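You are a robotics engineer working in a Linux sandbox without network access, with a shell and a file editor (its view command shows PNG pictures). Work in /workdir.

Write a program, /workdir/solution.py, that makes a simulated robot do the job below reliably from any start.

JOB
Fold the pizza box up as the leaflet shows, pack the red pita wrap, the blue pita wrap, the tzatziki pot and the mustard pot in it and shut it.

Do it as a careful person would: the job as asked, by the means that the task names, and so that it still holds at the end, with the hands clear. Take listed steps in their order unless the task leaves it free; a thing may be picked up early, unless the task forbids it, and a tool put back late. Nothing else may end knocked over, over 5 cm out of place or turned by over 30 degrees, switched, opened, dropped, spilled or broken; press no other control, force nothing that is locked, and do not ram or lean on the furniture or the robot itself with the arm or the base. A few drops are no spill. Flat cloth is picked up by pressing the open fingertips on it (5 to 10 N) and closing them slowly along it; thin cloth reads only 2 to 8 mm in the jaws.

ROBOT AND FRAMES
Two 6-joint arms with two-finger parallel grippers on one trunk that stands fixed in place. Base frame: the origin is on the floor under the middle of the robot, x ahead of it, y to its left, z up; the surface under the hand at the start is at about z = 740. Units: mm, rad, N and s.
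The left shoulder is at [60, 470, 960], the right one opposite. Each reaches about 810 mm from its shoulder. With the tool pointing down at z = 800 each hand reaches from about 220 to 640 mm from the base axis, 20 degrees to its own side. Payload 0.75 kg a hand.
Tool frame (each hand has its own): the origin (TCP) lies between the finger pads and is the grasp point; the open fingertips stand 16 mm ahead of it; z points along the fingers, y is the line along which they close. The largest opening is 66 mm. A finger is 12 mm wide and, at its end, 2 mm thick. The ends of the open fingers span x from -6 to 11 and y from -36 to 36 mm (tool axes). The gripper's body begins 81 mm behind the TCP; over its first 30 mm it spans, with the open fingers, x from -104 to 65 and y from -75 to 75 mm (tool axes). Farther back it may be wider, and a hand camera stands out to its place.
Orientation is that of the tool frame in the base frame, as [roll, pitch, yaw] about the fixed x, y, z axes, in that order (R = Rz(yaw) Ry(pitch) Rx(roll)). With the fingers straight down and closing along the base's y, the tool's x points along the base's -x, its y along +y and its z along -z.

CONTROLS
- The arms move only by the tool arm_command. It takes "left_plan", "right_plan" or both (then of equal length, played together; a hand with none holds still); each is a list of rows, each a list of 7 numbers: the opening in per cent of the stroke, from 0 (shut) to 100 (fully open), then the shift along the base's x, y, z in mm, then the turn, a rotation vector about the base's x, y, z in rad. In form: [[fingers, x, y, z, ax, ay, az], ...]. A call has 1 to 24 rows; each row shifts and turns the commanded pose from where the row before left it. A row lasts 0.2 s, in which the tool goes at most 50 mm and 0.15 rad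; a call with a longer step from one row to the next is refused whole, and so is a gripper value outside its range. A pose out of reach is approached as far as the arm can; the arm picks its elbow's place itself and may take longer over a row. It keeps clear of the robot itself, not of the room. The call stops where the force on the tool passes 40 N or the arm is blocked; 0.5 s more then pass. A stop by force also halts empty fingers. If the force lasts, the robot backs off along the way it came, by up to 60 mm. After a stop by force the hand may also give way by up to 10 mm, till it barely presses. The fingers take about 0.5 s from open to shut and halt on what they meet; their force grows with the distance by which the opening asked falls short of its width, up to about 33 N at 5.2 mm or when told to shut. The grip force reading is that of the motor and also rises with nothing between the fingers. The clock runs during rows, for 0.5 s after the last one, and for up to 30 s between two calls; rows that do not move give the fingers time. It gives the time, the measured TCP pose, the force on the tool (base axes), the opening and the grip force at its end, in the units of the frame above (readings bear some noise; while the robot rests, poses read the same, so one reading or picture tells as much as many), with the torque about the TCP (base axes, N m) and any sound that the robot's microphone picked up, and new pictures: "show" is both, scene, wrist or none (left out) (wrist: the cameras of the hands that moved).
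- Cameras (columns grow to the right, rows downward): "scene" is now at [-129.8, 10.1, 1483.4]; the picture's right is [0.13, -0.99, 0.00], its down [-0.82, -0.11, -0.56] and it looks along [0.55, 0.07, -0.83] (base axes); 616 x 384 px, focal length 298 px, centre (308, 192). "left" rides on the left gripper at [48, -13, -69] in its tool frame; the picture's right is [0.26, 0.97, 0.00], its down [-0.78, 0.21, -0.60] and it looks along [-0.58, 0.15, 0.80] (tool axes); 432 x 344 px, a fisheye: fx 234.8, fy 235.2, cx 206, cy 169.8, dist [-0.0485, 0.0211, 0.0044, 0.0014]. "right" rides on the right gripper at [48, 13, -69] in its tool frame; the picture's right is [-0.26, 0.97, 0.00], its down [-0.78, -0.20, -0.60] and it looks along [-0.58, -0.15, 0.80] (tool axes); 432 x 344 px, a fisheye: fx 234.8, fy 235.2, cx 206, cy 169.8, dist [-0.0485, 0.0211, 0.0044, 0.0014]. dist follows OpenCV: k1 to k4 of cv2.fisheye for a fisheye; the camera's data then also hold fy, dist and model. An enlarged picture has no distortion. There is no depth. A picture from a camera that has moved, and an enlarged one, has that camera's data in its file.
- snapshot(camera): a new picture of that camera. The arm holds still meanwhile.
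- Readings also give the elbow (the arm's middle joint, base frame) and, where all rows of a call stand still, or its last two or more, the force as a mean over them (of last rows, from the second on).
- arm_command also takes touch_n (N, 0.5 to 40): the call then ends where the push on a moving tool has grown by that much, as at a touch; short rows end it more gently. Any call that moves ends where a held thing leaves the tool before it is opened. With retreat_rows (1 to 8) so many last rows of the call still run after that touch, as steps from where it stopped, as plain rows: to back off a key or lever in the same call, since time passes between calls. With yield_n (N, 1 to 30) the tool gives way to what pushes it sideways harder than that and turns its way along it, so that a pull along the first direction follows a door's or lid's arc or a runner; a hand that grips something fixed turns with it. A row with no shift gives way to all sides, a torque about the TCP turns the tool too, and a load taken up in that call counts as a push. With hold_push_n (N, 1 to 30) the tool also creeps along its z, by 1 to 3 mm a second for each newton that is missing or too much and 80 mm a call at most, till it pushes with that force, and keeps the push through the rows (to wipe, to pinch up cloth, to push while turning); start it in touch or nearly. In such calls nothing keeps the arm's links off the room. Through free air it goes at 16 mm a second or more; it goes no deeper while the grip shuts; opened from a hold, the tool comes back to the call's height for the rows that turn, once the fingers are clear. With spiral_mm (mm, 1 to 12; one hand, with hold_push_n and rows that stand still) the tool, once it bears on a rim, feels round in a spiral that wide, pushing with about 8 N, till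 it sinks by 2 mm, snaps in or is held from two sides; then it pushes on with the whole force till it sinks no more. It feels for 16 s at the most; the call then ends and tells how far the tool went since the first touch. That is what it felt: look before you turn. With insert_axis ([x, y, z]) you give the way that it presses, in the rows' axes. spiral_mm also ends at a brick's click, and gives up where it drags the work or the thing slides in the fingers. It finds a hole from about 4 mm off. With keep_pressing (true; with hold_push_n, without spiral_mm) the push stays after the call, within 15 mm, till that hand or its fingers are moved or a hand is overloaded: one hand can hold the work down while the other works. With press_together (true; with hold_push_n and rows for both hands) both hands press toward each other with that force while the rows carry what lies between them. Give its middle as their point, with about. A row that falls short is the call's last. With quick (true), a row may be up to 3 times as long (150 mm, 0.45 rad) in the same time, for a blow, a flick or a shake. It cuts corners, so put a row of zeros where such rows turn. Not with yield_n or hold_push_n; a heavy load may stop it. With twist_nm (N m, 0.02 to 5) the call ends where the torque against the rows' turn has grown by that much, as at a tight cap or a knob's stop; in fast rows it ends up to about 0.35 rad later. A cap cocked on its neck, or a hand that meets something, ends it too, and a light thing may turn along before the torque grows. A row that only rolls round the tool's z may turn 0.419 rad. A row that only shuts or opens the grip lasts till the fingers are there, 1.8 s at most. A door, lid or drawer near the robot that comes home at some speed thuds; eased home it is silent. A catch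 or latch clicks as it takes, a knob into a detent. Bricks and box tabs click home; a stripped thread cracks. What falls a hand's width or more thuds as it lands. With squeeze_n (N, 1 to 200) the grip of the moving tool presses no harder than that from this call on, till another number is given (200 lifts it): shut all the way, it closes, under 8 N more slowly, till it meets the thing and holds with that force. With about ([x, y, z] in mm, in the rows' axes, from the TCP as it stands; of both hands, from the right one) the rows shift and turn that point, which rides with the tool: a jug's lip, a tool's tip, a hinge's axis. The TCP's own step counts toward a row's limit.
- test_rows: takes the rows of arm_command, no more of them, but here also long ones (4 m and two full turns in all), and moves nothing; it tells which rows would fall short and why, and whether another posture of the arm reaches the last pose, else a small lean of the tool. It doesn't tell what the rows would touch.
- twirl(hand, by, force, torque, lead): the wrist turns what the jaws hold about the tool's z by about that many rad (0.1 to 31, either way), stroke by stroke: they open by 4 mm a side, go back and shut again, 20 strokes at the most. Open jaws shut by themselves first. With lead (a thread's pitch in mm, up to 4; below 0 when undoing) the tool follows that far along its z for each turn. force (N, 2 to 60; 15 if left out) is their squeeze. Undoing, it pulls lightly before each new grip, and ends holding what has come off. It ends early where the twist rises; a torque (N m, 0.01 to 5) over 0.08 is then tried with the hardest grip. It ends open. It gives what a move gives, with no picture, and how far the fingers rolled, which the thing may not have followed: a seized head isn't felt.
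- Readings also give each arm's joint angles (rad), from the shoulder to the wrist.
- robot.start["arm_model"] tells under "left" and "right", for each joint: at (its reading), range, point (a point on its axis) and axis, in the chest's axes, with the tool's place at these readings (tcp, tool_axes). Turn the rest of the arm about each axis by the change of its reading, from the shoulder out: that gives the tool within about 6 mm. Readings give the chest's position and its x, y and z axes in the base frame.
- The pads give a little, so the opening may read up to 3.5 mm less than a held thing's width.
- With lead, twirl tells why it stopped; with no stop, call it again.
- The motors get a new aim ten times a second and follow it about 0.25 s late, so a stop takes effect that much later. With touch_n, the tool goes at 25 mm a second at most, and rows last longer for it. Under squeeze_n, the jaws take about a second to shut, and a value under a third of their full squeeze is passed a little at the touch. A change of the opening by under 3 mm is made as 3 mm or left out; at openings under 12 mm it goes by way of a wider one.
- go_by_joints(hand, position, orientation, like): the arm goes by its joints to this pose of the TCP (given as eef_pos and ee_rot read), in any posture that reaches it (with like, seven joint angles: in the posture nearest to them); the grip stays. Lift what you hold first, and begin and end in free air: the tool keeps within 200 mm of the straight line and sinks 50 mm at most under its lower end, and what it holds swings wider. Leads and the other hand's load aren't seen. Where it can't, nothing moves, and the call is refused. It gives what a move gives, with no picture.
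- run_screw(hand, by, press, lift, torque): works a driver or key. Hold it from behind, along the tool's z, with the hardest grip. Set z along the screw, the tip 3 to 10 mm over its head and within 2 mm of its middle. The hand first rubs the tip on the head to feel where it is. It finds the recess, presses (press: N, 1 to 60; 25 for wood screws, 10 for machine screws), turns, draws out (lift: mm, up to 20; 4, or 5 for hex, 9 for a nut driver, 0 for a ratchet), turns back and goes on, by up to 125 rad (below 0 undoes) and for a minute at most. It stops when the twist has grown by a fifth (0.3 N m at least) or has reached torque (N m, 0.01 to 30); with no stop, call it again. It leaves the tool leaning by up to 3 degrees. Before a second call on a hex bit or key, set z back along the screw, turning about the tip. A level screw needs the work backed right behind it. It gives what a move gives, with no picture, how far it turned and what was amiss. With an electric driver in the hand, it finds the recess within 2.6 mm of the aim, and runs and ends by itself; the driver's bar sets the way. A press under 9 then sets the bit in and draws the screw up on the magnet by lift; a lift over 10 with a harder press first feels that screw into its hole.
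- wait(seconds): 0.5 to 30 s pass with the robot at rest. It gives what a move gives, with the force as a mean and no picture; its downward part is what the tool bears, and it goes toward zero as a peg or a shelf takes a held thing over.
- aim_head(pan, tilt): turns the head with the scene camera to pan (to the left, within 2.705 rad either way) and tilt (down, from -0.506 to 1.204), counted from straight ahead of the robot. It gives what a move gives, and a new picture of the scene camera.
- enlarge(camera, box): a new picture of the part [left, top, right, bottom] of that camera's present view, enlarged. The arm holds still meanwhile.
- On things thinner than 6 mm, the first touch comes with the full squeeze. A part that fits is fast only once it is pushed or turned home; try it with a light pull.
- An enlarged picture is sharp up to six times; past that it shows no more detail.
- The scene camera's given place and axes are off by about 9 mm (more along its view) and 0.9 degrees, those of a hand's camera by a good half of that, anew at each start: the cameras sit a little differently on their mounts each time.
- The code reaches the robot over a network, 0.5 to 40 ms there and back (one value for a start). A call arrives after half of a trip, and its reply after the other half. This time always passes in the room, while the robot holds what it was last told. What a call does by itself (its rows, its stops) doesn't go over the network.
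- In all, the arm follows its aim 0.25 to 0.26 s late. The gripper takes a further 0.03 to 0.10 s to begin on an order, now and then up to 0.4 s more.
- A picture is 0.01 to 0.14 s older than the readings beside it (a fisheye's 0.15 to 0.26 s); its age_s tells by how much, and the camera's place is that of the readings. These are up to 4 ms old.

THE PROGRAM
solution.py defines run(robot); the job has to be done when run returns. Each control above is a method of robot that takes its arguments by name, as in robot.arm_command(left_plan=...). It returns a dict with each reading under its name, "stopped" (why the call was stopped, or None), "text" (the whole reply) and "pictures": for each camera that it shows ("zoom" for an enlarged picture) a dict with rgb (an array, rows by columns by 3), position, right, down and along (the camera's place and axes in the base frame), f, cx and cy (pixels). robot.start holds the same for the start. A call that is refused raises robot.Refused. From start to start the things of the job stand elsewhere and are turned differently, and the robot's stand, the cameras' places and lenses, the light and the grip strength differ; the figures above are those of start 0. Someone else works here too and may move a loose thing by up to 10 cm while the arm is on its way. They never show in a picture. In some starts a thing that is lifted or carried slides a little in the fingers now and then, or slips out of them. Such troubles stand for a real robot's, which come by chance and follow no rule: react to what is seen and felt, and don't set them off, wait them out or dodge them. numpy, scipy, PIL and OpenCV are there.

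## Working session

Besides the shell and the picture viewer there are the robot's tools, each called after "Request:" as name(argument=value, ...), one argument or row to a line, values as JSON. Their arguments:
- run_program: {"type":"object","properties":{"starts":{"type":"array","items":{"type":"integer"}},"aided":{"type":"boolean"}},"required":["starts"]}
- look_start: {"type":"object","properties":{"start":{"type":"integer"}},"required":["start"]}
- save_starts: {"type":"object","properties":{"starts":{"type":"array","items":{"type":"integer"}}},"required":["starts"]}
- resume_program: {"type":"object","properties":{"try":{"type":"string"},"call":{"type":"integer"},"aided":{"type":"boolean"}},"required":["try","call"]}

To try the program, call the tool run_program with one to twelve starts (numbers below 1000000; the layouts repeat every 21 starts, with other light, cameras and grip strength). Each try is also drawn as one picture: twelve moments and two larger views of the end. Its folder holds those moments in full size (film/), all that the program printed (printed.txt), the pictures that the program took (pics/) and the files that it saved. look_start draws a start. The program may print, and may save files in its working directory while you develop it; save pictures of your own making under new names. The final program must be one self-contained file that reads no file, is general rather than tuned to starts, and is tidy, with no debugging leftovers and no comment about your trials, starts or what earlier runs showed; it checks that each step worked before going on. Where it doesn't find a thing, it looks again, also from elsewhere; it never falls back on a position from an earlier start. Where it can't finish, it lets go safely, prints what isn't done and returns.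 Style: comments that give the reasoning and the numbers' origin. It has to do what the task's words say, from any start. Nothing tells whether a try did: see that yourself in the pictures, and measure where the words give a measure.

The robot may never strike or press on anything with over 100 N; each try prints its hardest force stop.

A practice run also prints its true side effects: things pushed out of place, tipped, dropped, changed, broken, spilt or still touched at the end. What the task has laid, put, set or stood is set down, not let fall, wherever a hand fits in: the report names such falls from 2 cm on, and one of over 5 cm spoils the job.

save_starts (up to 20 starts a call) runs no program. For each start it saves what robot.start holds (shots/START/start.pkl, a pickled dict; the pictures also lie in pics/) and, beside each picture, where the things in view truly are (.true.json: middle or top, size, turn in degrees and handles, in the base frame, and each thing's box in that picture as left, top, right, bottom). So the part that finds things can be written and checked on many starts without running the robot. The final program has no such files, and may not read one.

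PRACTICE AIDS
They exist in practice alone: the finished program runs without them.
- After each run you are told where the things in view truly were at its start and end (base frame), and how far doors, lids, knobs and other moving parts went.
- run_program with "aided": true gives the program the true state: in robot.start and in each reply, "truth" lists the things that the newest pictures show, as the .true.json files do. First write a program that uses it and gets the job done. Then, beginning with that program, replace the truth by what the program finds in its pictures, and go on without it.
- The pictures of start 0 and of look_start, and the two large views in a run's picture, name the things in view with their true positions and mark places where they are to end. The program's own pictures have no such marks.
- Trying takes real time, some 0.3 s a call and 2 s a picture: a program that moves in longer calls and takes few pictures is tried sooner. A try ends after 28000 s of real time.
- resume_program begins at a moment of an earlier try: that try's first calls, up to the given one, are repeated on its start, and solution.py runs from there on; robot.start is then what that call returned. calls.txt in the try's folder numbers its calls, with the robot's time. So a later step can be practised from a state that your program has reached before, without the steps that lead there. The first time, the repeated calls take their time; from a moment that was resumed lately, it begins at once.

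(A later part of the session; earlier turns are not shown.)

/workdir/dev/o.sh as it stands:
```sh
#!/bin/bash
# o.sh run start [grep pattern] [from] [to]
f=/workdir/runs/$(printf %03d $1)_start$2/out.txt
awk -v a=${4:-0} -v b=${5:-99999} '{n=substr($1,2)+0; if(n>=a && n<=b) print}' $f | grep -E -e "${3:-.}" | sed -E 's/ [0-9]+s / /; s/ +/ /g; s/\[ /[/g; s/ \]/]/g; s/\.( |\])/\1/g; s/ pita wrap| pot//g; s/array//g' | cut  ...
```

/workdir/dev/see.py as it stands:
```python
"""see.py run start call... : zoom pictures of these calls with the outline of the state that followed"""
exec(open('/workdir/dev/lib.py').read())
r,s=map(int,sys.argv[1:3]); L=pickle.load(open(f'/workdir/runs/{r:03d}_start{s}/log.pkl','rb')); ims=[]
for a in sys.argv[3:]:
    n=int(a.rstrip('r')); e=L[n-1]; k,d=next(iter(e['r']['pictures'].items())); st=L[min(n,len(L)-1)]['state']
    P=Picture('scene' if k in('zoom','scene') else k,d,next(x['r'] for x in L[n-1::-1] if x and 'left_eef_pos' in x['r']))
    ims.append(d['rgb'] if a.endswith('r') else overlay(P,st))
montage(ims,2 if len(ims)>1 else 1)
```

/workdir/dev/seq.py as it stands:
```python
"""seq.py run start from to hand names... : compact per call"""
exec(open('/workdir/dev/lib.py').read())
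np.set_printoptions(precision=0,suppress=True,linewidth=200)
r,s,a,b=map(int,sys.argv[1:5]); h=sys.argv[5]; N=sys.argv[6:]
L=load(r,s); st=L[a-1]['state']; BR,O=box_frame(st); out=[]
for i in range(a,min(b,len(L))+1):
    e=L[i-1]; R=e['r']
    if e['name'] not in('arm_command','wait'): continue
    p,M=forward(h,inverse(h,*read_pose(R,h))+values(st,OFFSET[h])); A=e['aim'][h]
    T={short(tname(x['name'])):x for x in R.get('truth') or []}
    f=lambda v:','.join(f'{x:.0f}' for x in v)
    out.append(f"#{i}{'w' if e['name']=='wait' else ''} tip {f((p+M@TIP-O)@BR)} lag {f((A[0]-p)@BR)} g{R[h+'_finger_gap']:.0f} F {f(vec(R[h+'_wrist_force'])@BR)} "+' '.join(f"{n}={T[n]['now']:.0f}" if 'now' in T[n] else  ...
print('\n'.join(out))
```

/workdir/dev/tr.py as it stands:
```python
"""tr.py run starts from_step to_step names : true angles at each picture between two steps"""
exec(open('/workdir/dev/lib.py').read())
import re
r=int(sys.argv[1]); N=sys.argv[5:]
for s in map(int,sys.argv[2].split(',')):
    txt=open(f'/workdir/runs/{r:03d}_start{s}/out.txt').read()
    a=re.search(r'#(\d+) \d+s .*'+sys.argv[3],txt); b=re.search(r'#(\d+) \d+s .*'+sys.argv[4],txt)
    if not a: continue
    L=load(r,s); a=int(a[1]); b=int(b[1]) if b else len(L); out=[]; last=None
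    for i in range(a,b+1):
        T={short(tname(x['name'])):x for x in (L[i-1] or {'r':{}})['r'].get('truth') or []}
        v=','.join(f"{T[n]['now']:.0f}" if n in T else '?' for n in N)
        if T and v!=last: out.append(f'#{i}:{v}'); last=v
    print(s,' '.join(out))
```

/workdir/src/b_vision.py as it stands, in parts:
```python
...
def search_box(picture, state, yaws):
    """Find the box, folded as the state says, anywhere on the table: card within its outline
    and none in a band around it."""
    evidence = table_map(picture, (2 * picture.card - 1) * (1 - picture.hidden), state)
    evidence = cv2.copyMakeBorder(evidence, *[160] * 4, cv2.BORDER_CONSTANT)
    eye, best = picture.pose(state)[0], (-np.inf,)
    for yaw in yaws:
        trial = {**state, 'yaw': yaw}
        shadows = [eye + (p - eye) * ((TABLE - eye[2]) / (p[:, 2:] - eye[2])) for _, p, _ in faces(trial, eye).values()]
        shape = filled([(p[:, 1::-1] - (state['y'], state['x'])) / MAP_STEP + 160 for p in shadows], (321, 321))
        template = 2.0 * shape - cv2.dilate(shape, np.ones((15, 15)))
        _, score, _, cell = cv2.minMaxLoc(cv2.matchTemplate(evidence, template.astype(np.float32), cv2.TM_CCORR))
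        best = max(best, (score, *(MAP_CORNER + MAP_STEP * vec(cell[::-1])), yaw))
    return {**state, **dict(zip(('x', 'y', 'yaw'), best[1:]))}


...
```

```bash
cd /workdir && sed -i 's/cv2.matchTemplate(evidence, template.astype(np.float32), cv2.TM_CCORR)/cv2.matchTemplate(np.float32(evidence), np.float32(template), cv2.TM_CCORR)/' src/b_vision.py; bash dev/o.sh 70 16 "" | grep -vE " grip | find | wrist " | sed -E 's/ (N|F)(F|B)ear=[0-9/]+//g; s/ (Iwall|Wtop|Fwall|Nside|Fside)=[0-9/]+//g' | cut -c1-150; python3 dev/tr.py 70 16 'lid pressed' 'XXX' lid Bwall Lflap; python3 dev/see.py 70 16 1048
```

```text
#857 == fold the far wing
#858 look [401 100.6 3.3] q=0.80
#864 stroke far wing short=-1.9 F=8 Fwing=172
#869 look! [401.6 99.7 1.9] q=0.77 Fwing=97
#869 == fold the near wing
#870 look [401.7 99.9 1.9] q=0.76
#873 landed ('right', ([2.6, 2 , 1.7]))
#876 stroke near wing short=-2.1 F=8 Nwing=172
#881 look! [402 100.2 2.1] q=0.71 Nwing=105
#881 == fold the lid flap
#886 stroke lid flap short=1.2 F=5 Lflap=121
#891 look! [401.8 100.5 2.1] q=0.72 Lflap=70
#891 == lower the tray
#899 lowered Bwall=24 Fwing=102 Nwing=102
#903 look! [403.5 100.2 1] q=0.74 [2.5 3.2 -1] Bwall=23
#903 == pack the red
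#904 look [403.5 100.3 1.1] q=0.75 [2.5 3.3 -0.9]
#906 look [403.7 100.2 0.9] q=0.75 [2.7 3.2 -1.1]
#911 look [404.1 99.6 0.9] q=0.70 [3.1 2.6 -1.1]
#915 look [414.6 80.7 0.4] q=0.75 [2.6 2.7 -0.6]
#928 look [413.5 81.7 1] q=0.71 [1.5 3.7 -0]
#935 look [414.2 81.2 0.6] q=0.75 [2.2 3.2 -0.4]
#937 == pack the blue
#938 look [414.3 81 0.5] q=0.76 [2.3 3 -0.5]
#950 look [413.4 82.2 1.6] q=0.65 [1.4 4.2 0.6]
#957 look [414.3 81.6 0.7] q=0.76 [2.3 3.6 -0.3]
#959 == pack the tzatziki
#960 look [414.1 81.7 0.8] q=0.77 [2.1 3.7 -0.2]
#973 look [413.9 80.6 0.6] q=0.78 [1.9 2.6 -0.4]
#980 look [414.3 81.1 0.5] q=0.73 [2.3 3.1 -0.5]
#982 == pack the mustard
#983 look [414.2 80.8 0.6] q=0.77 [2.2 2.8 -0.4]
#996 look [413.3 82.1 1.2] q=0.74 [1.3 4.1 0.2]
#999 landed ('right', ([0.9, 3.1, 3.4]))
#1003 look [414.3 81.3 0.6] q=0.75 [2.3 3.3 -0.4]
#1005 == shut the lid
#1006 look! [413.9 81.2 0.6] q=0.76 [1.9 3.2 -0.4] Bwall=24 lid=-1/-2
#1007 look [414.2 81.1 0.5] q=0.74 [2.2 3.1 -0.5]
#1009 look [414.4 80.6 0.3] q=0.75 [2.4 2.6 -0.7]
#1014 look [414.4 78.8 0.4] q=0.74 [2.4 1.8 -0.6]
#1022 lid 120 [-1.6 2.7 -0.4] Fwing=102 lid=29 Lflap=73 Nwing=102
#1027 lid 163 [-1.1 1.7 3.2] Fwing=102 lid=74 Lflap=59 Nwing=102
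#1030 landed ('left', ([3.7, 0.4, 1.8]))
#1032 tuck [-4.7 -1 -1.9] Fwing=102 lid=80 Lflap=75 Nwing=102
#1034 tucked [-5.7 1 -14.7] [-4 1.1 -9] Fwing=102 lid=83 Lflap=73 Nwing=102
#1038 lid 174 [-1.8 1.4 -0.2] Fwing=102 lid=86 Lflap=53 Nwing=102
#1040 lid 180 [-3.2 -0.3 -10.1] Fwing=102 lid=88 Lflap=25 Nwing=102
#1042 lid pressed [3.4 75.5 63.5] Fwing=102 lid=89 Lflap=9 Nwing=102
#1047 look! [414.4 78.8 0.4] q=0.51 [1.4 6.8 -0.6] lid=90
16 #1042:89,?,9 #1043:90,?,1 #1044:76,?,23 #1045:?,?,?
```

View /workdir/v/a.png

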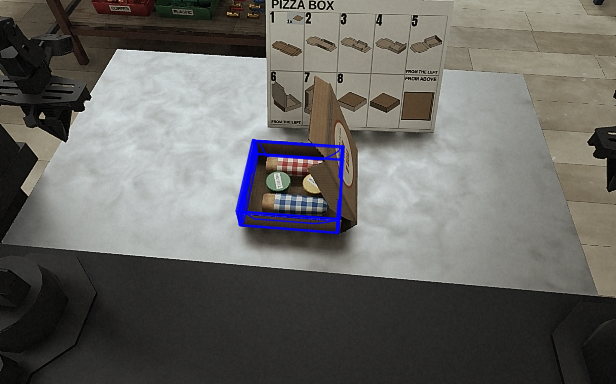

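```bash
cd /workdir && python3 dev/see.py 70 16 1027r 1032r 1034r 1042r; python3 dev/seq.py 70 16 1023 1043 right Bwall lid Lflap box | cut -c1-120
```

```text
#1023 tip 2,-20,210 lag -2,2,-0 g0 F -3,-5,-0 lid=29 Lflap=73 
#1024 tip 2,-20,211 lag -2,1,-0 g0 F -4,-5,-0 Bwall=90 lid=29 Lflap=59 
#1025 tip -0,49,141 lag 0,18,-33 g0 F -5,-7,2 lid=61 Lflap=59 
#1026 tip 1,65,105 lag -1,2,3 g0 F -5,-8,2 lid=74 Lflap=59 
#1028 tip 2,67,105 lag -2,0,3 g0 F -5,-7,2 lid=75 Lflap=59 
#1029 tip 2,67,105 lag -2,-0,3 g0 F -4,-6,1 lid=75 Lflap=59 
#1030 tip 2,67,105 lag -2,-0,3 g0 F -5,-6,2 lid=75 Lflap=59 
#1031 tip 2,67,105 lag -1,-0,3 g0 F -3,-5,2 lid=80 Lflap=75 
#1033 tip 4,72,93 lag -4,1,-9 g0 F -8,-13,11 lid=83 Lflap=73 
#1035 tip 3,71,81 lag -2,2,3 g0 F -3,-3,3 lid=86 Lflap=61 
#1036 tip 2,71,81 lag -2,2,3 g0 F -1,-4,2 lid=86 Lflap=60 
#1037 tip 2,73,75 lag -2,1,-0 g0 F -5,-7,4 lid=86 Lflap=53 
#1039 tip 3,76,66 lag -3,-0,-10 g0 F -8,-10,10 lid=88 Lflap=25 
#1041 tip 3,75,64 lag -3,1,-7 g0 F 5,7,14 lid=89 Lflap=9 
#1043w tip 3,75,63 lag -3,1,-7 g0 F 3,4,12 lid=90 Lflap=1 
```

View /workdir/v/a.png

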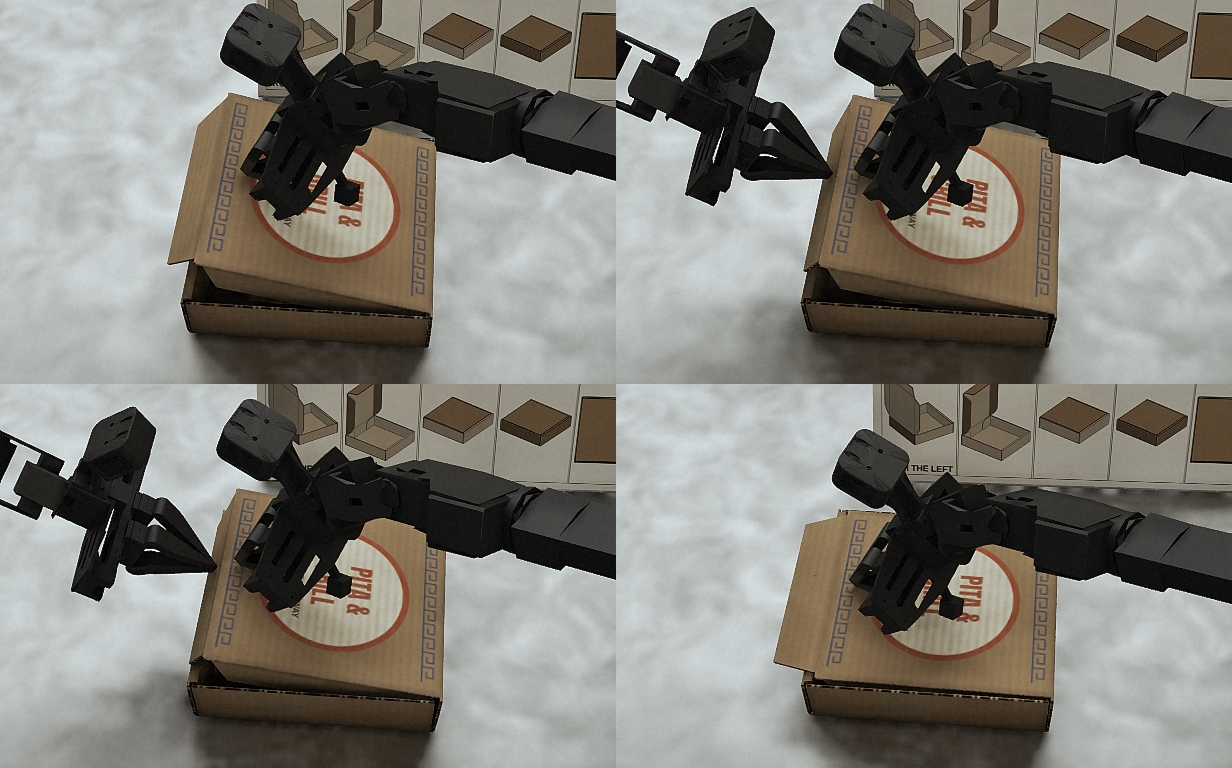

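```bash
cd /workdir && wc -l src/*.py && cat src/a_geometry.py
```

```text
  209 src/a_geometry.py
  247 src/b_vision.py
  103 src/b_wares.py
  180 src/c_arms.py
  105 src/d_watch.py
  210 src/e_bench.py
  234 src/f_carry.py
  501 src/g_fold.py
   36 src/h_run.py
    8 src/x_collect.py
   73 src/z_debug.py
 1906 total
"""Fold a pizza box as its leaflet shows, pack two wraps and two pots in it and shut it.

Units are mm, N and s. Angles of creases and of the tool are in degrees, joint angles and
rotation vectors in rad.

The box frame has its origin on the table under the middle of the box's floor. Y points to
the front wall and X to the far side; the box is worked on with X along the robot's x.
"""
from collections import namedtuple
from contextlib import suppress
from itertools import product

import cv2
import numpy as np
from scipy.ndimage import map_coordinates
from scipy.optimize import least_squares
from scipy.spatial.transform import Rotation


# ------------------------------------------------------------------------------ geometry

def vec(*values):
    return np.array(values[0] if len(values) == 1 else values, float)


rad, deg, norm = np.radians, np.degrees, np.linalg.norm
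EX, EY, UP = np.eye(3)
TABLE = 740.0


def unit(v):
    return vec(v) / norm(v)


def rot(v):
    """Matrix of a rotation vector."""
    return cv2.Rodrigues(vec(v))[0]


def rotvec(R):
    return Rotation.from_matrix(R).as_rotvec()


def turn(axis, degrees):
    return rot(axis * rad(degrees))


def axes(z, y):
    """Tool axes with the fingers along z, closing as nearly as possible along y."""
    z = unit(z)
    y = unit(y - z * (z @ y))
    return np.stack([np.cross(y, z), y, z], 1)


def tool(closing, lean=(1, 0), tilt=0):
    """Tool axes with the fingers pointing down and, by tilt, in the level direction lean."""
    z = unit([*lean, 0]) * np.sin(rad(tilt)) - UP * np.cos(rad(tilt))
    return axes(z, vec(*closing, 0))


def leaning(lean, tilt):
    """As tool, with the jaws closing across the lean and the hand's bulky side uppermost."""
    return tool((-lean[1], lean[0]), lean, tilt)


# ------------------------------------------------------------------------------ the arms

SIDE = {'left': 1, 'right': -1}
SHOULDER = {hand: vec(60, 470 * side, 960) for hand, side in SIDE.items()}
# Link lengths and joint ranges as robot.start["arm_model"] gives them.
UPPER_ARM, ELBOW_OFFSET, FOREARM, HAND = 300.0, 59.55, 300.0, 199.7
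JOINT_MIN = vec(-3.054, -1.815, 0.035, -3.054, -1.832, -3.054)
JOINT_MAX = vec(3.054, 1.221, 3.106, 3.054, 2.199, 3.054)
LINK_TO_TOOL = vec([0, 0, 1], [0, 1, 0], [-1, 0, 0])
STROKE = 66.0
TIP = vec(2, 0, 16)     # middle of the shut fingertips, in tool axes
# Corners of the gripper's body, of its camera bracket and of the wrist, in tool axes.
HAND_CORNERS = vec([(x, y, z) for x in (-30, 30) for y in (-75, 75) for z in (-66, -100)]
                   + [(x, y, z) for x in (-112, 65) for y in (-25, 25) for z in (-80, -135)]
                   + [(x, y, -230) for x in (-32, 32) for y in (-32, 32)] + [TIP])


def forward(hand, q, jacobian=False):
    """Position and axes of the TCP at the joint angles q, or the Jacobian there."""
    s = -SIDE[hand]
    waist = rot(UP * s * q[0])
    elbow = SHOULDER[hand] + waist @ rot(EY * q[1]) @ vec(ELBOW_OFFSET, 0, UPPER_ARM)
    forearm = waist @ rot(EY * (q[1] + q[2] - np.pi / 2))
    wrist = elbow + forearm[:, 0] * FOREARM
    bent = forearm @ rot(EX * s * q[3]) @ rot(EY * q[4])
    p = wrist + bent[:, 0] * HAND
    if not jacobian:
        return p, bent @ rot(EX * s * q[5]) @ LINK_TO_TOOL
    about = vec(s * UP, waist[:, 1], waist[:, 1], s * forearm[:, 0], bent[:, 1], s * bent[:, 0])
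    at = vec(SHOULDER[hand], SHOULDER[hand], elbow, wrist, wrist, wrist)
    return np.c_[np.cross(about, p - at), about].T


def inverse(hand, p, R):
    """Joint angles (elbow up) for a pose of the TCP, or None beyond the arm's length."""
    s = -SIDE[hand]
    w = p - R[:, 2] * HAND - SHOULDER[hand]
    yaw, r, d = np.arctan2(w[1], w[0]), np.hypot(w[0], w[1]), norm(w)
    upper = np.hypot(UPPER_ARM, ELBOW_OFFSET)
    if d > upper + FOREARM - 0.5:
        return None
    rise = np.arctan2(w[2], r) + np.arccos((upper ** 2 + d * d - FOREARM ** 2) / (2 * upper * d))
    shoulder = np.pi / 2 - rise - np.arctan2(ELBOW_OFFSET, UPPER_ARM)
    pitch = np.arctan2(upper * np.sin(rise) - w[2], r - upper * np.cos(rise))
    M = (rot(UP * yaw) @ rot(EY * pitch)).T @ R @ LINK_TO_TOOL.T
    return vec(s * yaw, shoulder, pitch + np.pi / 2 - shoulder, s * np.arctan2(M[1, 0], -M[2, 0]),
               np.arccos(np.clip(M[0, 0], -1, 1)), s * np.arctan2(M[0, 1], M[0, 2]))


def slack(hand, p, R):
    """How far, in about rad, a pose is from a joint's limit, a stretched arm or a straight wrist."""
    q = inverse(hand, p, R)
    if q is None:
        return -9.0
    stretch = (590 - norm(p - R[:, 2] * HAND - SHOULDER[hand])) / 150
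    return min(stretch, (q - JOINT_MIN).min(), (JOINT_MAX - q).min(), q[4] - 0.2)


def surroundings(p, R):
    """By how much the hand keeps off the robot's platform, which reaches to x = 165 and z = 830,
    and off the strip along the table's back in which the leaflet stands, leaning backwards."""
    x, y, z = (HAND_CORNERS @ R.T + p).T
    return (np.maximum(x - 195, z - 880).min(),
            np.max([615 + 0.3 * (z - TABLE) - x, y - 200, -480 - y, z - 1030], 0).min())


def read_pose(reply, hand):
    """Pose of the TCP as the motors' readings give it."""
    return vec(reply[hand + '_eef_pos']), Rotation.from_euler('xyz', reply[hand + '_ee_rot']).as_matrix()


# ------------------------------------------------------------------------------ the blank

CARD = 3.2      # thickness
Panel = namedtuple('Panel', 'parent hinge out corners')


def blank_panels():
    """The blank's panels as measured flat: each with the panel it hangs on, a point of that
    crease, the direction from the crease to its free edge, and its corners."""
    def both(half):
        return half + [(-x, y) for x, y in half[::-1]]

    panels = {
        'floor': (None, (0, 0), (0, 1), both([(101.5, 106.5), (101.5, -106.5)])),
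        'front wall': ('floor', (0, 106.5), (0, 1), both([(103, 155.7), (103, 106.5)])),
        'wall top': ('front wall', (0, 155.7), (0, 1), both([(99.6, 162.4), (99.8, 155.7)])),
        'inner wall': ('wall top', (0, 162.4), (0, 1),
                       both([(40, 211), (41, 214), (73, 214), (74, 211), (96.5, 211), (99.6, 162.4)])),
        'back wall': ('floor', (0, -106.5), (0, -1), both([(103, -106.5), (103, -155.6)])),
        'lid': ('back wall', (0, -155.6), (0, -1), both([(98.3, -155.6), (98.3, -359.5)])),
        'lid flap': ('lid', (0, -358.6), (0, -1), both([(91.8, -358.6), (80.5, -400.5)]))}
    for side, s in (('far', 1), ('near', -1)):
        def mirror(corners):
            return [(s * x, y) for x, y in corners][::s]

        wall = side + ' side'
        panels[wall] = ('floor', (s * 101.5, 0), (s, 0),
                        mirror([(151.2, 104), (151.2, -104), (101.5, -104), (101.5, 104)]))
        panels[side + ' front ear'] = (wall, (s * 127, 103.3), (0, 1), mirror(
            [(105, 164.5), (140.5, 164.5), (149.7, 144), (149.7, 103.3), (104.7, 103.3)]))
        panels[side + ' back ear'] = (wall, (s * 127, -103.3), (0, -1), mirror(
            [(149.7, -103.3), (149.7, -141), (140.5, -161), (104.5, -161), (104.7, -103.3)]))
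        panels[side + ' wing'] = ('lid', (s * 97, -270), (s, 0), mirror(
            [(97, -162.5), (108, -167), (119, -178), (130, -193), (138.2, -208), (138.2, -337.5), (97, -352.5)]))
    return {name: Panel(parent, vec(*hinge, CARD / 2), vec(*out, 0), vec(corners))
            for name, (parent, hinge, out, corners) in panels.items()}


PANELS = blank_panels()
CREASES = [name for name in PANELS if name != 'floor']


def placed(name, angles):
    """Rotation and shift that take a panel from the flat blank to its place in the box frame.
    The angle "tipped" turns the whole box backwards about the back wall's crease."""
    panel = PANELS[name]
    if panel.parent is None:
        R, hinge = turn(EX, angles.get('tipped', 0)), PANELS['back wall'].hinge
        return R, hinge - R @ hinge
    R0, t0 = placed(panel.parent, angles)
    angle = angles.get(name, 0) + (angles.get('tipped', 0) if name == 'back wall' else 0)
    R = turn(vec(panel.out[1], -panel.out[0], 0), angle)
    return R0 @ R, R0 @ (panel.hinge - R @ panel.hinge) + t0


def box_frame(state):
    """Axes and origin of the box frame in the base frame."""
    return turn(UP, state['yaw']), vec(state['x'], state['y'], TABLE)


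def rim(corners, step=4):
    """Points along a clockwise polygon, its direction at each, and which are clear of a corner."""
    points, along, plain = [], [], []
    for a, b in zip(corners, np.roll(corners, -1, 0)):
        n = int(norm(b - a) / step) + 1
        points += [a + (b - a) * k / n for k in range(n)]
        along += [unit(b - a)] * n
        plain += [k > 0 for k in range(n)]
    flat = np.zeros(len(points))
    return np.c_[points, flat], np.c_[along, flat], np.array(plain)


RIMS = {name: rim(panel.corners) for name, panel in PANELS.items()}
```

```bash
cd /workdir && cat src/g_fold.py
```

```text
# ------------------------------------------------------------------------------ folding
#
# A crease that was held for 7 s springs back to 0.6 of the angle it was bent to, so each panel
# is bent far past upright. A fresh crease takes up to 8 N at the panel's edge, which would
# move the box, so the other hand holds it.

SETTING_TIME = 7
# For each panel that is pried off the table: the hand, a point of the crease, the panel's
# width there, how far inside the crease the inner finger stands, and the outer finger.
PRIES = {'near side': ('left', (-101.5, 0), 49.7, 10, 1),
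         'far side': ('left', (101.5, 45), 49.7, 8, 1),
         'wall top': ('left', (0, 155.7), 55.3, 6.3, 1),
         'near wing': ('right', (-97, -290), 39.7, 12, -1),
         'far wing': ('right', (97, -290), 39.7, 12, -1),
         'lid flap': ('right', (0, -358.6), 41.9, 12, -1)}
TRAY = {name: 90 for name in CREASES if name.endswith(('side', 'ear', 'top', 'front wall', 'inner wall'))}
ON_BACK_WALL = 0, -146
ROLL = 85, 174; FLAP = 122  #D
SIGN = {'near': -1, 'far': 1, 'front': 1, 'back': -1}


class Folder(Carrier):
    """The leaflet's steps."""

    def expect(self, angles, spread=8):
        self.state.update(angles)
        self.watch.loose.update(dict.fromkeys(angles, spread))

    def fix(self, angles):
        """Take creases as known that can no longer move."""
        self.state.update(angles)
        self.watch.loose = {name: spread for name, spread in self.watch.loose.items() if name not in angles}

    def read(self, *names, low=-60, high=130):
        """Measure creases in a new picture."""
        self.watch.look({name: np.arange(low, high, 3.0) for name in names})
        self.watch.loose.update(dict.fromkeys(names, 6))

    def confirm(self, name, least):
        if self.angle(name) < least:
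            raise Setback(f'the {name} stands at only {self.angle(name):.0f} degrees')

    def look_around(self):
        self.arms.park(*SIDE, height=240)
        # From here the scene camera has the whole table in view.
        self.watch.aim_head(0.08, 0.95)
        self.watch.survey()

    def move_to(self, place):
        self.withdraw(*SIDE)
        self.watch.look()
        self.clear_way([place, LID_PLACE])
        for _ in range(3):
            if self.off_place(place) > 10:
                self.drag(place)
        if self.off_place(place) > 16:
            raise Setback('the box does not slide into place')

    def settle_at(self, place):
        """Work drifts the box; 16 mm is what the arms' reach allows."""
        self.watch.look()
        if self.off_place(place) > 16:
            self.move_to(place)

    def pry(self, name):
        """Lift a panel that lies flat, too thin to get a finger under. One fingertip stands on the
        card inside the crease and the other on the table against the panel's edge. The jaws
        squeeze, too lightly to buckle it, and roll up about the inner tip, so that the edge
        rides on the outer pad; the crease gives way between them."""
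        hand, crease, width, inside, outer = PRIES[name]
        arms, out, crease, span = self.arms, PANELS[name].out, vec(*crease, 0), width + inside

        def at(roll, z, shift, press=0, pull=0, gap=span, asked=None):
            c, s = np.cos(rad(roll)), np.sin(rad(roll))
            return self.aim(crease + out * (shift - inside) + UP * z, axes(out * s - UP * c, outer * (out * c + UP * s)),
                            gap if asked is None else asked, -UP * press - out * pull, TIP - EY * outer * gap / 2)

        def tip(finger):
            return self.where(hand, TIP + EY * finger * outer * arms.gap(hand) / 2) - crease

        # Feel the table with the outer tip, 7 mm off the edge, then the card with the inner one.
        self.reach(**{hand: lambda: at(-6, 11.4, 7)})
        log = f'pry {name} {wrist_check(self, hand)}'  #D
        arms.go(hand, at(-6, 5.8, 7), at(-6, 5.8, 7, 14), step=3)
        table = tip(1)[2]
        arms.go(hand, *(at(roll, 2.4, 7, 14) for roll in (-2.5, 0, 0)), step=3, swing=0.03)
        card = tip(-1)[2]
        level = deg(np.arcsin((table - card) / span)) - 0.1
        log += f' zo={table:.1f} zi={card:.1f} out={tip(1) @ out - width:.1f}'  #D
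        # Slide the outer tip along the table up to the edge.
        arms.go(hand, at(level - 2, card + 2, 7, 4), at(level - 2, card + 2, -2, 4, 2), step=2, swing=0.03)
        for pull in (4, 6, 8):
            log += f' {tip(1) @ out - width:.1f}/{tip(1)[2] - table:.1f}'  #D
            if tip(1) @ out - width > -0.5:
                arms.go(hand, at(level - 2, card + 2, -2, 4, pull), step=2)
        shift = tip(1) @ out - width
        arms.go(hand, at(level - 2, card + 2, shift, 12, 3), at(level, card, shift, 23, 12), swing=0.02)

        def pinch(roll, gap=span):
            return at(roll, card, shift, 23, 6 if again else 12, gap, asked=span - 22)

        # At first the edge sits on the very end of the pad and creeps off it, so the first bend is
        # small and brief. It leaves the edge some mm up, for a second bend with a safer hold.
        wide = min(STROKE, span + 6)
        bends = [(False, 15, 22, 9, 1), (True, 8, 38, 16, 3)]
        for again, squeeze, bend, rows, time in bends[int(self.angle(name) > 7):]:
            if again:
                level += 1
                arms.go(hand, at(level, card, shift, 12, 0, wide), at(level, card, shift, 23, 0, wide), swing=0.06)
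            arms.go(hand, *[pinch(level)] * 4, step=2, squeeze_n=squeeze)
            for _ in range(5):
                before = arms.gap(hand)
                arms.wait(0.5)
                if before - arms.gap(hand) < 0.3:
                    break
            log += f' | seat d={-tip(-1) @ out:.0f} g={arms.gap(hand)}'  #D
            for _ in range(0 if again else 4):
                # Both tips have to be down, or the outer one slips over the edge.
                outer_up, inner_up = tip(1)[2] - table, tip(-1)[2] - card
                log += f' {outer_up:.1f}/{inner_up:.1f}'  #D
                if outer_up < 0.15 and inner_up < 0.25:
                    break
                level -= np.clip(1.3 * deg((outer_up - inner_up) / span), -0.7, 0.7)
                arms.go(hand, pinch(level), pinch(level))
            arms.go(hand, *(pinch(roll, span - again * roll / 6) for roll in np.linspace(level, bend, rows + 1)[1:]), swing=0.07)
            log += f' [{bend}: g={arms.gap(hand)} d={-tip(-1) @ out:.0f}'  #D
            arms.wait(time)
            log += f' {arms.gap(hand)}]'  #D
            # The inner tip stays where it is while the jaws open.
            gaps = [*np.arange(arms.gap(hand) + 4, wide - 2, 5), wide]
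            arms.go(hand, Aim(push=-8 * UP), *(at(bend, card, shift, 8, 0, gap) for gap in gaps))
            log += ' ' + peek(self, name)  #D
        note(arms, log)  #D
        arms.go(hand, *(at(roll, card + dz, 0, gap=STROKE) for roll, dz in ((bend, 0), (bend, 10), (0.6 * bend, 50))),
                squeeze_n=200)
        arms.park(hand)
        self.expect({name: 25})
        self.read(name, low=0, high=60)

    def raise_edge(self, name, least=18):
        for _ in range(3):
            if self.angle(name) < least:
                if name.endswith('wing'):
                    self.square_lid()
                self.pry(name)
        self.confirm(name, least)

    def square_lid(self):
        """Work on the wings swings the lid about the pinned tray, in the end out of the arm's reach.
        A finger against the end of the pried flap swings it back."""
        def at(x):
            return self.aim((np.sign(way) * (x - 90), -381, 6), tool((1, 0)))

        self.watch.look()
        way = self.errand(-381 * EY, LID_PLACE)[0]
        if abs(way) > 16:
            self.reach(right=lambda: at(-12))
            self.arms.go('right', at(abs(way) + 2), step=4)
            note(self.arms, 'square', way, self.arms.lag('right'), vec(self.arms.reply['right_wrist_force']))  #D
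            self.withdraw('right')
            self.watch.look()

    def stroke(self, hand, name, spot, R, finger, sink, start, end, force, most, tolerance):
        """Bend a pried panel over to the angle end with the inside of one finger on its free edge,
        pushing harder, up to most, till it is there. Hold it and let it back."""
        arms = self.arms

        def at(angle, force=0, inward=0):
            aim = self.on(name, {name: angle}, spot, R, force, finger, 60, sink)
            return aim._replace(push=aim.push - box_frame(self.state)[0] @ placed(name, {name: angle})[0] @ PANELS[name].out * inward)

        def outside():
            return at(start)._replace(p=at(start).p + box_frame(self.state)[0] @ PANELS[name].out * 10)

        self.reach(**{hand: outside})
        # While the panel is low, a push towards the crease keeps the finger against its edge.
        arms.go(hand, *(at(angle, np.interp(angle, (start, start + 20, 130, end), (1.5, 3.5, 5, force)),
                           np.interp(angle, (50, 70), (5, 0))) for angle in [*range(start, end, 6), end]), step=6)
        for _ in range(8):
            push = arms.aim[hand].push
            short = arms.lag(hand) @ unit(push)
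            if short < tolerance or norm(push) >= most:
                break
            arms.go(hand, *[Aim(push=push + unit(push) * np.clip(1.2 * short, 2, 6))] * 2)
        note(arms, f'stroke {name} short={short:.1f} F={norm(push):.0f} {peek(self, name)}')  #D
        arms.wait(SETTING_TIME)
        arms.go(hand, *(at(angle) for angle in range(end, int(0.5 * end), -12)), step=8)
        arms.lift(hand, 60)
        arms.park(hand)

    def side_tool(self, side):
        return tool((-1, 0), (0, -1), 15 if side == 'far' else 0)

    def pry_side(self, side):
        self.settle_at(TRAY_PLACE)
        self.raise_edge(side + ' side')

    def fold_side(self, side):
        name, sign = side + ' side', SIGN[side]
        self.pry_side(side)
        self.hold((0, -90))
        self.stroke('left', name, (sign * 151.2, 50), self.side_tool(side), -sign, 15, 22, 163, 14, 30, 0.7)
        # Bent that far, the wall sets its ears on the flat card and so turns them outwards.
        self.expect({name: 95, side + ' front ear': -40, side + ' back ear': -40})
        self.read(name, low=0)
        self.confirm(name, 78)

    def fold_ear(self, side, end):
        """Turn an ear in with one finger, while the other finger backs the side wall."""
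        arms, wall, name, sx, sy = self.arms, side + ' side', f'{side} {end} ear', SIGN[side], SIGN[end]
        # The hand leans more for the far back ear, which it would not reach otherwise.
        lean = ((0.5, -0.87), 22) if name == 'far back ear' else ((1, 0), 8)
        bend, gap = (138 if end == 'front' else 152), 56

        def at(angle, wall_angle, force=0, off=0):
            # The fingers sink as they go, so that their friction keeps the tray down. If it
            # tipped backwards, a back ear would catch on the edge of the back wall.
            spot = sx * np.interp(angle, (-50, 30), (133, 124)), sy * 144
            angles = {wall: wall_angle, name: angle}
            wall_R, wall_t = placed(wall, angles)
            for heading in rad(np.arange(75, -70, -1)):
                R = tool(sy * vec(sx * np.sin(heading), sy * np.cos(heading)), *lean)
                p, normal = against(name, angles, spot, R, sy, gap)
                other = (p - normal * off + finger_points(-sy, gap) @ R.T - wall_t) @ wall_R
                if other[sx * other[:, 0] < 151.2, 2].min() < CARD + off:
                    break
            return self.on(name, angles, spot, R, force, sy, gap, off=off)

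        self.settle_at(TRAY_PLACE)
        self.read(name)
        start, upright = int(min(self.angle(name), 50)) - 10, self.angle(wall)
        self.hold((0, -90) if end == 'front' else (0, -290))
        self.reach(left=lambda: at(start, upright, off=8))
        # The wall is drawn out to 84 degrees: past 93, the ear's corner catches on the floor.
        arms.go('left', *(at(angle, np.interp(angle, (start, start + 35), (upright, 84)), 1.5)
                          for angle in [*range(start + 10, bend, 10), bend]), step=6)
        note(arms, f'ear {name} from {start} {upright:.0f} lag={arms.lag("left")} {peek(self, name)}')  #D
        arms.wait(SETTING_TIME)
        arms.go('left', *(at(angle, np.interp(angle, (60, 110), (96, 86))) for angle in range(bend, 60, -12)), step=8)
        arms.lift('left', 60)
        self.withdraw(*(('left',) if end == 'front' else SIDE))
        self.expect({name: 82, wall: 85})
        self.read(name)
        self.confirm(name, 62)

    def straighten_side(self, side):
        """Nudge a side wall upright, so that its ear stands behind the rising front wall."""
        name, sign = side + ' side', SIGN[side]

        def at(angle, force=0):
            return self.on(name, {name: angle}, (sign * 151.2, 60), self.side_tool(side), force, -sign, 60, 15)

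        self.reach(left=lambda: at(68))
        self.arms.go('left', at(80), *[at(95, 3)] * 3, step=4)
        self.arms.go('left', at(80), step=4)
        self.arms.lift('left', 60)
        self.expect({name: 90})

    def raise_front(self):
        """Take the pried inner wall between the jaws and pull the front wall up by it."""
        arms = self.arms

        def scoop(y, z):
            return self.aim((0, y, z), axes(vec(0, -1, -1), vec(0, 1, -1)), 26, point=TIP + 13 * EY)

        def grip(wall, curl, gap):
            # The lower pad stays on the card while the jaws are open.
            R, t = placed('inner wall', {'front wall': wall, 'wall top': 0.4 * curl, 'inner wall': 0.6 * curl})
            point = TIP + EY * max(gap - CARD, 0) / 2
            return self.aim(R @ vec(0, 196, CARD / 2) + t, axes(-R[:, 1], -R[:, 2]), gap, point=point)

        self.settle_at(TRAY_PLACE)
        if self.angle('front wall') < 8:
            self.raise_edge('wall top', 8)
            self.settle_at(TRAY_PLACE)
        self.hold((0, -30), flipped=True)
        for side in ('near', 'far'):
            self.straighten_side(side)
        self.reach(left=lambda: scoop(222, 4))
        arms.go('left', scoop(199, 3.5), step=4)
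        arms.go('left', scoop(199, 10), scoop(196, 18), grip(0, 45, 26), step=4)
        arms.go('left', *(grip(0, 45, gap) for gap in (20, 14, 8, 0, 0, 0)), step=4)
        note(arms, f'front grip {arms.gap("left")} {peek(self, "inner wall")}')  #D
        arms.go('left', *(grip(wall, np.interp(wall, (0, 60, 94), (45, 20, 10)), 0) for wall in range(4, 95, 6)),
                step=6, swing=0.06)
        note(arms, f'front raised {arms.gap("left")} {arms.lag("left")} {peek(self, "front wall")}')  #D
        arms.wait(SETTING_TIME)
        arms.go('left', *(grip(wall, 10, 0) for wall in range(88, 55, -6)), *[Aim(gap=20)] * 3, step=6, swing=0.06)
        self.withdraw('left')
        self.expect({'front wall': 49, 'wall top': 10, 'inner wall': 20})
        self.read('front wall', low=0)
        if self.angle('front wall') < 35:
            self.read('front wall', 'wall top', low=0, high=60)
        self.confirm('front wall', 35)

    def roll_front(self):
        """Roll the inner wall over the ears with the leading finger, then pinch it home against the
        other finger, which stays outside the front wall."""
        arms = self.arms

        def at(wall, curl, gap=50, moment=0, off=0):
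            # Two creases share the curl, and whichever gives first takes most of it. Only a push
            # close to them loads the wall top's enough more to make sure that it is that one.
            spot, top = np.interp(curl, (ROLL[0], ROLL[0] + 25), (ROLL[1], 198)), np.interp(curl, (13, 100, 150), (0, 70, 85))
            angles, R = {'front wall': wall, 'wall top': top, 'inner wall': curl - top}, tool((0, 1), (0, -1), np.interp(curl, (35, 90), (20, 0)))
            if gap is None:
                gap = 110 - (against('inner wall', angles, (0, spot), R, -1)[0] + R @ TIP)[1]
            return self.on('inner wall', angles, (0, spot), R, 1000 * moment / (spot - 155.7), -1, gap, off=off)

        def astride(gap, z, asked=None, force=0):
            return self.aim((0, 109 - gap / 2, z), tool((0, 1)), gap if asked is None else asked, -UP * force)

        self.hold((0, -30), flipped=True)
        self.reach(left=lambda: at(53, 10, off=12))
        arms.go('left', *(at(53 + 37 * k, 10 + 20 * k, moment=0.12 * k) for k in np.linspace(0, 1, 9)), step=5)
        arms.go('left', *(at(90, curl, moment=0.27) for curl in range(35, 86, 5)), step=3)
        note(arms, f'creased {arms.lag("left")} {vec(arms.reply["left_wrist_force"])} {peek(self, "")}')  #D
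        arms.go('left', *(at(90, curl, moment=0.25) for curl in range(90, 111, 4)), step=5)
        arms.go('left', *(at(90, curl, None, 0.13 if curl > 130 else 0.25) for curl in (114, 120, 128, 136, 143, 150)), step=5)
        note(arms, f'rolled {arms.lag("left")} {peek(self, "")}')  #D
        arms.go('left', astride(34, 18), astride(39, 11), astride(39, 8), step=4)
        arms.go('left', *(astride(gap, z) for gap, z in ((35, 8), (31, 8), (27, 8), (23, 8), (19, 9), (15, 10))),
                *[astride(9, 11, 0)] * 4)
        arms.wait(2)
        # Sliding down in a light grip, the pads draw the tabs into their slots.
        arms.go('left', *[astride(9, 11, 0)] * 3, squeeze_n=8)
        arms.go('left', astride(9, 3.2, 0, 8), *[astride(9, 3.2, 0, 14)] * 3, step=2)
        note(arms, f'rubbed {arms.gap("left")} {self.where("left")} {peek(self, "")}')  #D
        home = arms.gap('left') < 14
        arms.go('left', *[astride(9, 8, 46)] * 4, squeeze_n=200)
        arms.lift('left', 70)
        if not home:
            raise Setback('the inner wall does not go home')
        self.withdraw(*SIDE)
        self.fix(TRAY)
        self.watch.look()

    def latch(self):
        """Press the rolled wall down, so that its two tabs are right home in the floor."""
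        def at(z, force=0):
            return self.aim((0, 102.5, z), tool((1, 0)), 0, -UP * force)

        self.reach(left=lambda: at(62))
        self.arms.go('left', at(53), at(52, 14), *[at(51, 24)] * 3, step=3)
        note(self.arms, f'press {self.where("left")} {peek(self, "")}')  #D
        self.arms.lift('left', 40)
        self.arms.park('left')
        if self.arms.clicks < 2:
            raise Setback('the tabs have not both clicked')

    def on_front(self, tipped, force=0, off=0):
        """The left fingertips on the outside of the front wall of the tipped tray."""
        R, t = placed('floor', {'tipped': tipped})
        return self.aim(R @ vec(0, 109.6 + off, 34) + t, tool((0, 1), (0, -1), 45), 0, -R[:, 1] * force)

    def tip_up(self):
        """Fold the back wall up by tipping the tray onto it. The lid stays flat on the table, where
        its wings and flap can be pried, and the left hand pins the box by the tray's top."""
        arms = self.arms
        if self.held_at != ON_BACK_WALL:
            self.settle_at(LID_PLACE)
            self.hold(ON_BACK_WALL, flipped=True)
        self.read('tipped', low=0, high=100)
        start = min(int(self.angle('tipped')), 85)
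        self.reach(self.tallest() + 70, left=lambda: self.on_front(start, off=10))
        arms.go('left', self.on_front(start), *[self.on_front(start, 8)] * 2, step=4)
        arms.go('left', *(self.on_front(angle, 8) for angle in [*range(start + 5, 90, 5), 90]), step=10)
        self.expect({'tipped': 90})
        self.read('tipped', low=0, high=100)
        self.confirm('tipped', 75)
        self.held_at = 'left'
        self.recover()

    def recover(self):
        """A stop by force ends all pushing. While the tray is tipped, one hand has to go on pinning."""
        if self.held_at == 'left' and self.tipped():
            self.arms.go('left', self.on_front(90, 24)._replace(p=None, R=None))
            self.withdraw('right')
        elif self.held_at == ON_BACK_WALL:
            self.arms.go('right', Aim(push=-24 * UP))
            self.withdraw('left')
        else:
            super().recover()

    def fold_wing(self, side):
        """Fold a wing past upright, so that it passes inside the side wall."""
        name, sign = side + ' wing', SIGN[side]
        self.raise_edge(name)
        self.square_lid()
        self.stroke('right', name, (sign * 138.2, -240), tool((1, 0), (0, 1), 25), sign, 10, 30, 168, 8, 18, 1)
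        self.expect({name: 100})
        self.read(name, low=0)
        # Against the lid, the camera sees little of the near wing but whether it sticks out.
        self.confirm(name, 86 if side == 'far' else 60)
        self.fix({name: np.clip(self.angle(name), 92, 104)})

    def fold_flap(self):
        """Fold the flap short of upright: pressing against the front wall, it keeps the lid shut."""
        self.raise_edge('lid flap')
        self.stroke('right', 'lid flap', (0, -400.5), tool((0, 1)), -1, 10, 30, FLAP, 6, 10, 1.5)
        self.expect({'lid flap': 72})
        self.read('lid flap', low=0)
        self.confirm('lid flap', 58)
        self.fix({'lid flap': self.angle('lid flap')})

    def let_go_safely(self):
        for step in (self.recover, self.lower_tray) if self.tipped() else (self.recover,):
            with suppress(Setback):
                step()
        with suppress(Setback):
            self.withdraw(*SIDE)

    def lower_tray(self):
        """Let the tray down again, with the lid pinned so that it cannot fall."""
        def on_lid(tilt, force=0, angle=0):
            R = leaning((0.3, 0.95), tilt)
            return self.aim((0, -106.5 - 95 * np.cos(rad(angle)), on_card(R) + 95 * np.sin(rad(angle))), R, 0, -UP * force)

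        arms = self.arms
        if self.tipped():
            self.reach(right=lambda: on_lid(35, angle=5))
            arms.go('right', on_lid(35), on_lid(35, 15), step=6)
            arms.go('left', *(self.on_front(angle, 3) for angle in range(90, -1, -5)), self.on_front(0, off=15), step=8)
            self.held_at = None
            self.fix({'tipped': 0})
            self.expect({'back wall': 25, 'lid': -2}, 3)
            note(arms, f'lowered {peek(self, "")}')  #D
            # The lid rises after the fingers, and its flap would catch a leaning hand.
            arms.go('right', *(on_lid(tilt, 6) for tilt in range(35, -1, -5)),
                    *(on_lid(0, 0, angle) for angle in range(0, 50, 5)), step=5)
        arms.park(*SIDE, height=self.tallest() + 45)
        self.read('back wall', low=0, high=70)

    def on_lid(self, swing, force=0, off=0):
        """The right fingertips on the outside of the lid, near its end. The swing is the sum of the
        back wall's angle and the lid's: 180 degrees when shut."""
        angles = {'back wall': min(swing, 90), 'lid': max(swing - 90, 0)}
        spot = 0, np.interp(swing, (60, 100), (-348, -338))
        return self.on('lid', angles, spot, leaning((0.3, 0.95), 45), force, off=off)

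    def swing_lid(self, start, end, force=2, step=5):
        self.arms.go('right', *(self.on_lid(swing, force) for swing in [*np.arange(start, end, 4), end]), step=step)
        note(self.arms, f'lid {end} {self.arms.lag("right")} {peek(self, "")}')  #D

    def tuck_flap(self):
        """Lower the lid through the last degrees with a left fingertip pressing the flap in."""
        def on_flap(swing, flap, force=0):
            angles = {'back wall': 90, 'lid': swing - 90, 'lid flap': flap}
            return self.on('lid flap', angles, (0, -382), leaning((0, -1), 55), force)

        rest = self.angle('lid flap')
        self.reach(left=lambda: on_flap(163, rest - 18))
        self.arms.go('left', on_flap(163, rest), on_flap(163, 90, 2), on_flap(163, 108, 3), step=3)
        note(self.arms, f'tuck {self.arms.lag("left")} {peek(self, "")}')  #D
        self.arms.move({'left': [on_flap(swing, 108, 3) for swing in range(164, 172)],
                        'right': [self.on_lid(swing, 3) for swing in range(164, 172)]}, step=3)
        note(self.arms, f'tucked {self.arms.lag("left")} {self.arms.lag("right")} {peek(self, "")}')  #D
        self.withdraw('left')

    def shut(self):
        """Swing the lid over with the right fingertips. The left hand holds the tray by its front
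        wall till the lid is past upright, and then tucks the flap in."""
        arms = self.arms

        def behind_lid():
            aim = self.on_lid(start, off=15)
            return aim._replace(p=aim.p - box_frame(self.state)[0] @ EY * 40 * (start < 90))

        self.read('back wall', 'lid', low=-3, high=94)
        start = self.angle('back wall') + self.angle('lid')
        if start < 110:
            self.settle_tray()
            self.grip_wall()
        self.reach(self.tallest() + 45, right=behind_lid)
        arms.go('right', self.on_lid(start, off=15), step=8)
        if start < 110:
            self.swing_lid(start, 120, 1, 10)
            self.release_wall()
        self.held_at = 'right'
        self.expect({'back wall': 80, 'lid': 60})
        if start < 170:
            self.swing_lid(min(max(start, 120), 163), 163)
            self.tuck_flap()
        self.swing_lid(171, 174)
        # A flap that lands on the front wall holds the lid 20 mm higher.
        if arms.lag('right')[2] < -10:
            raise Setback('the flap does not go in')
        self.swing_lid(174, 180, step=4)
        arms.go('right', *[self.on_lid(180, 6)] * 3, *[self.on_lid(180, 12)] * 3)
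        note(arms, f'lid pressed {self.where("right")} {peek(self, "")}')  #D
        arms.wait(SETTING_TIME)
        arms.go('right', self.on_lid(180), self.on_lid(170), self.on_lid(160), step=3)
        self.held_at = None
        arms.park('right', height=210)
        self.expect({'back wall': 90, 'lid': 90}, 2)
        arms.wait(10)
        self.read('lid', low=30, high=96)
        angles(arms, 'END')  #D
        self.confirm('lid', 84)
```

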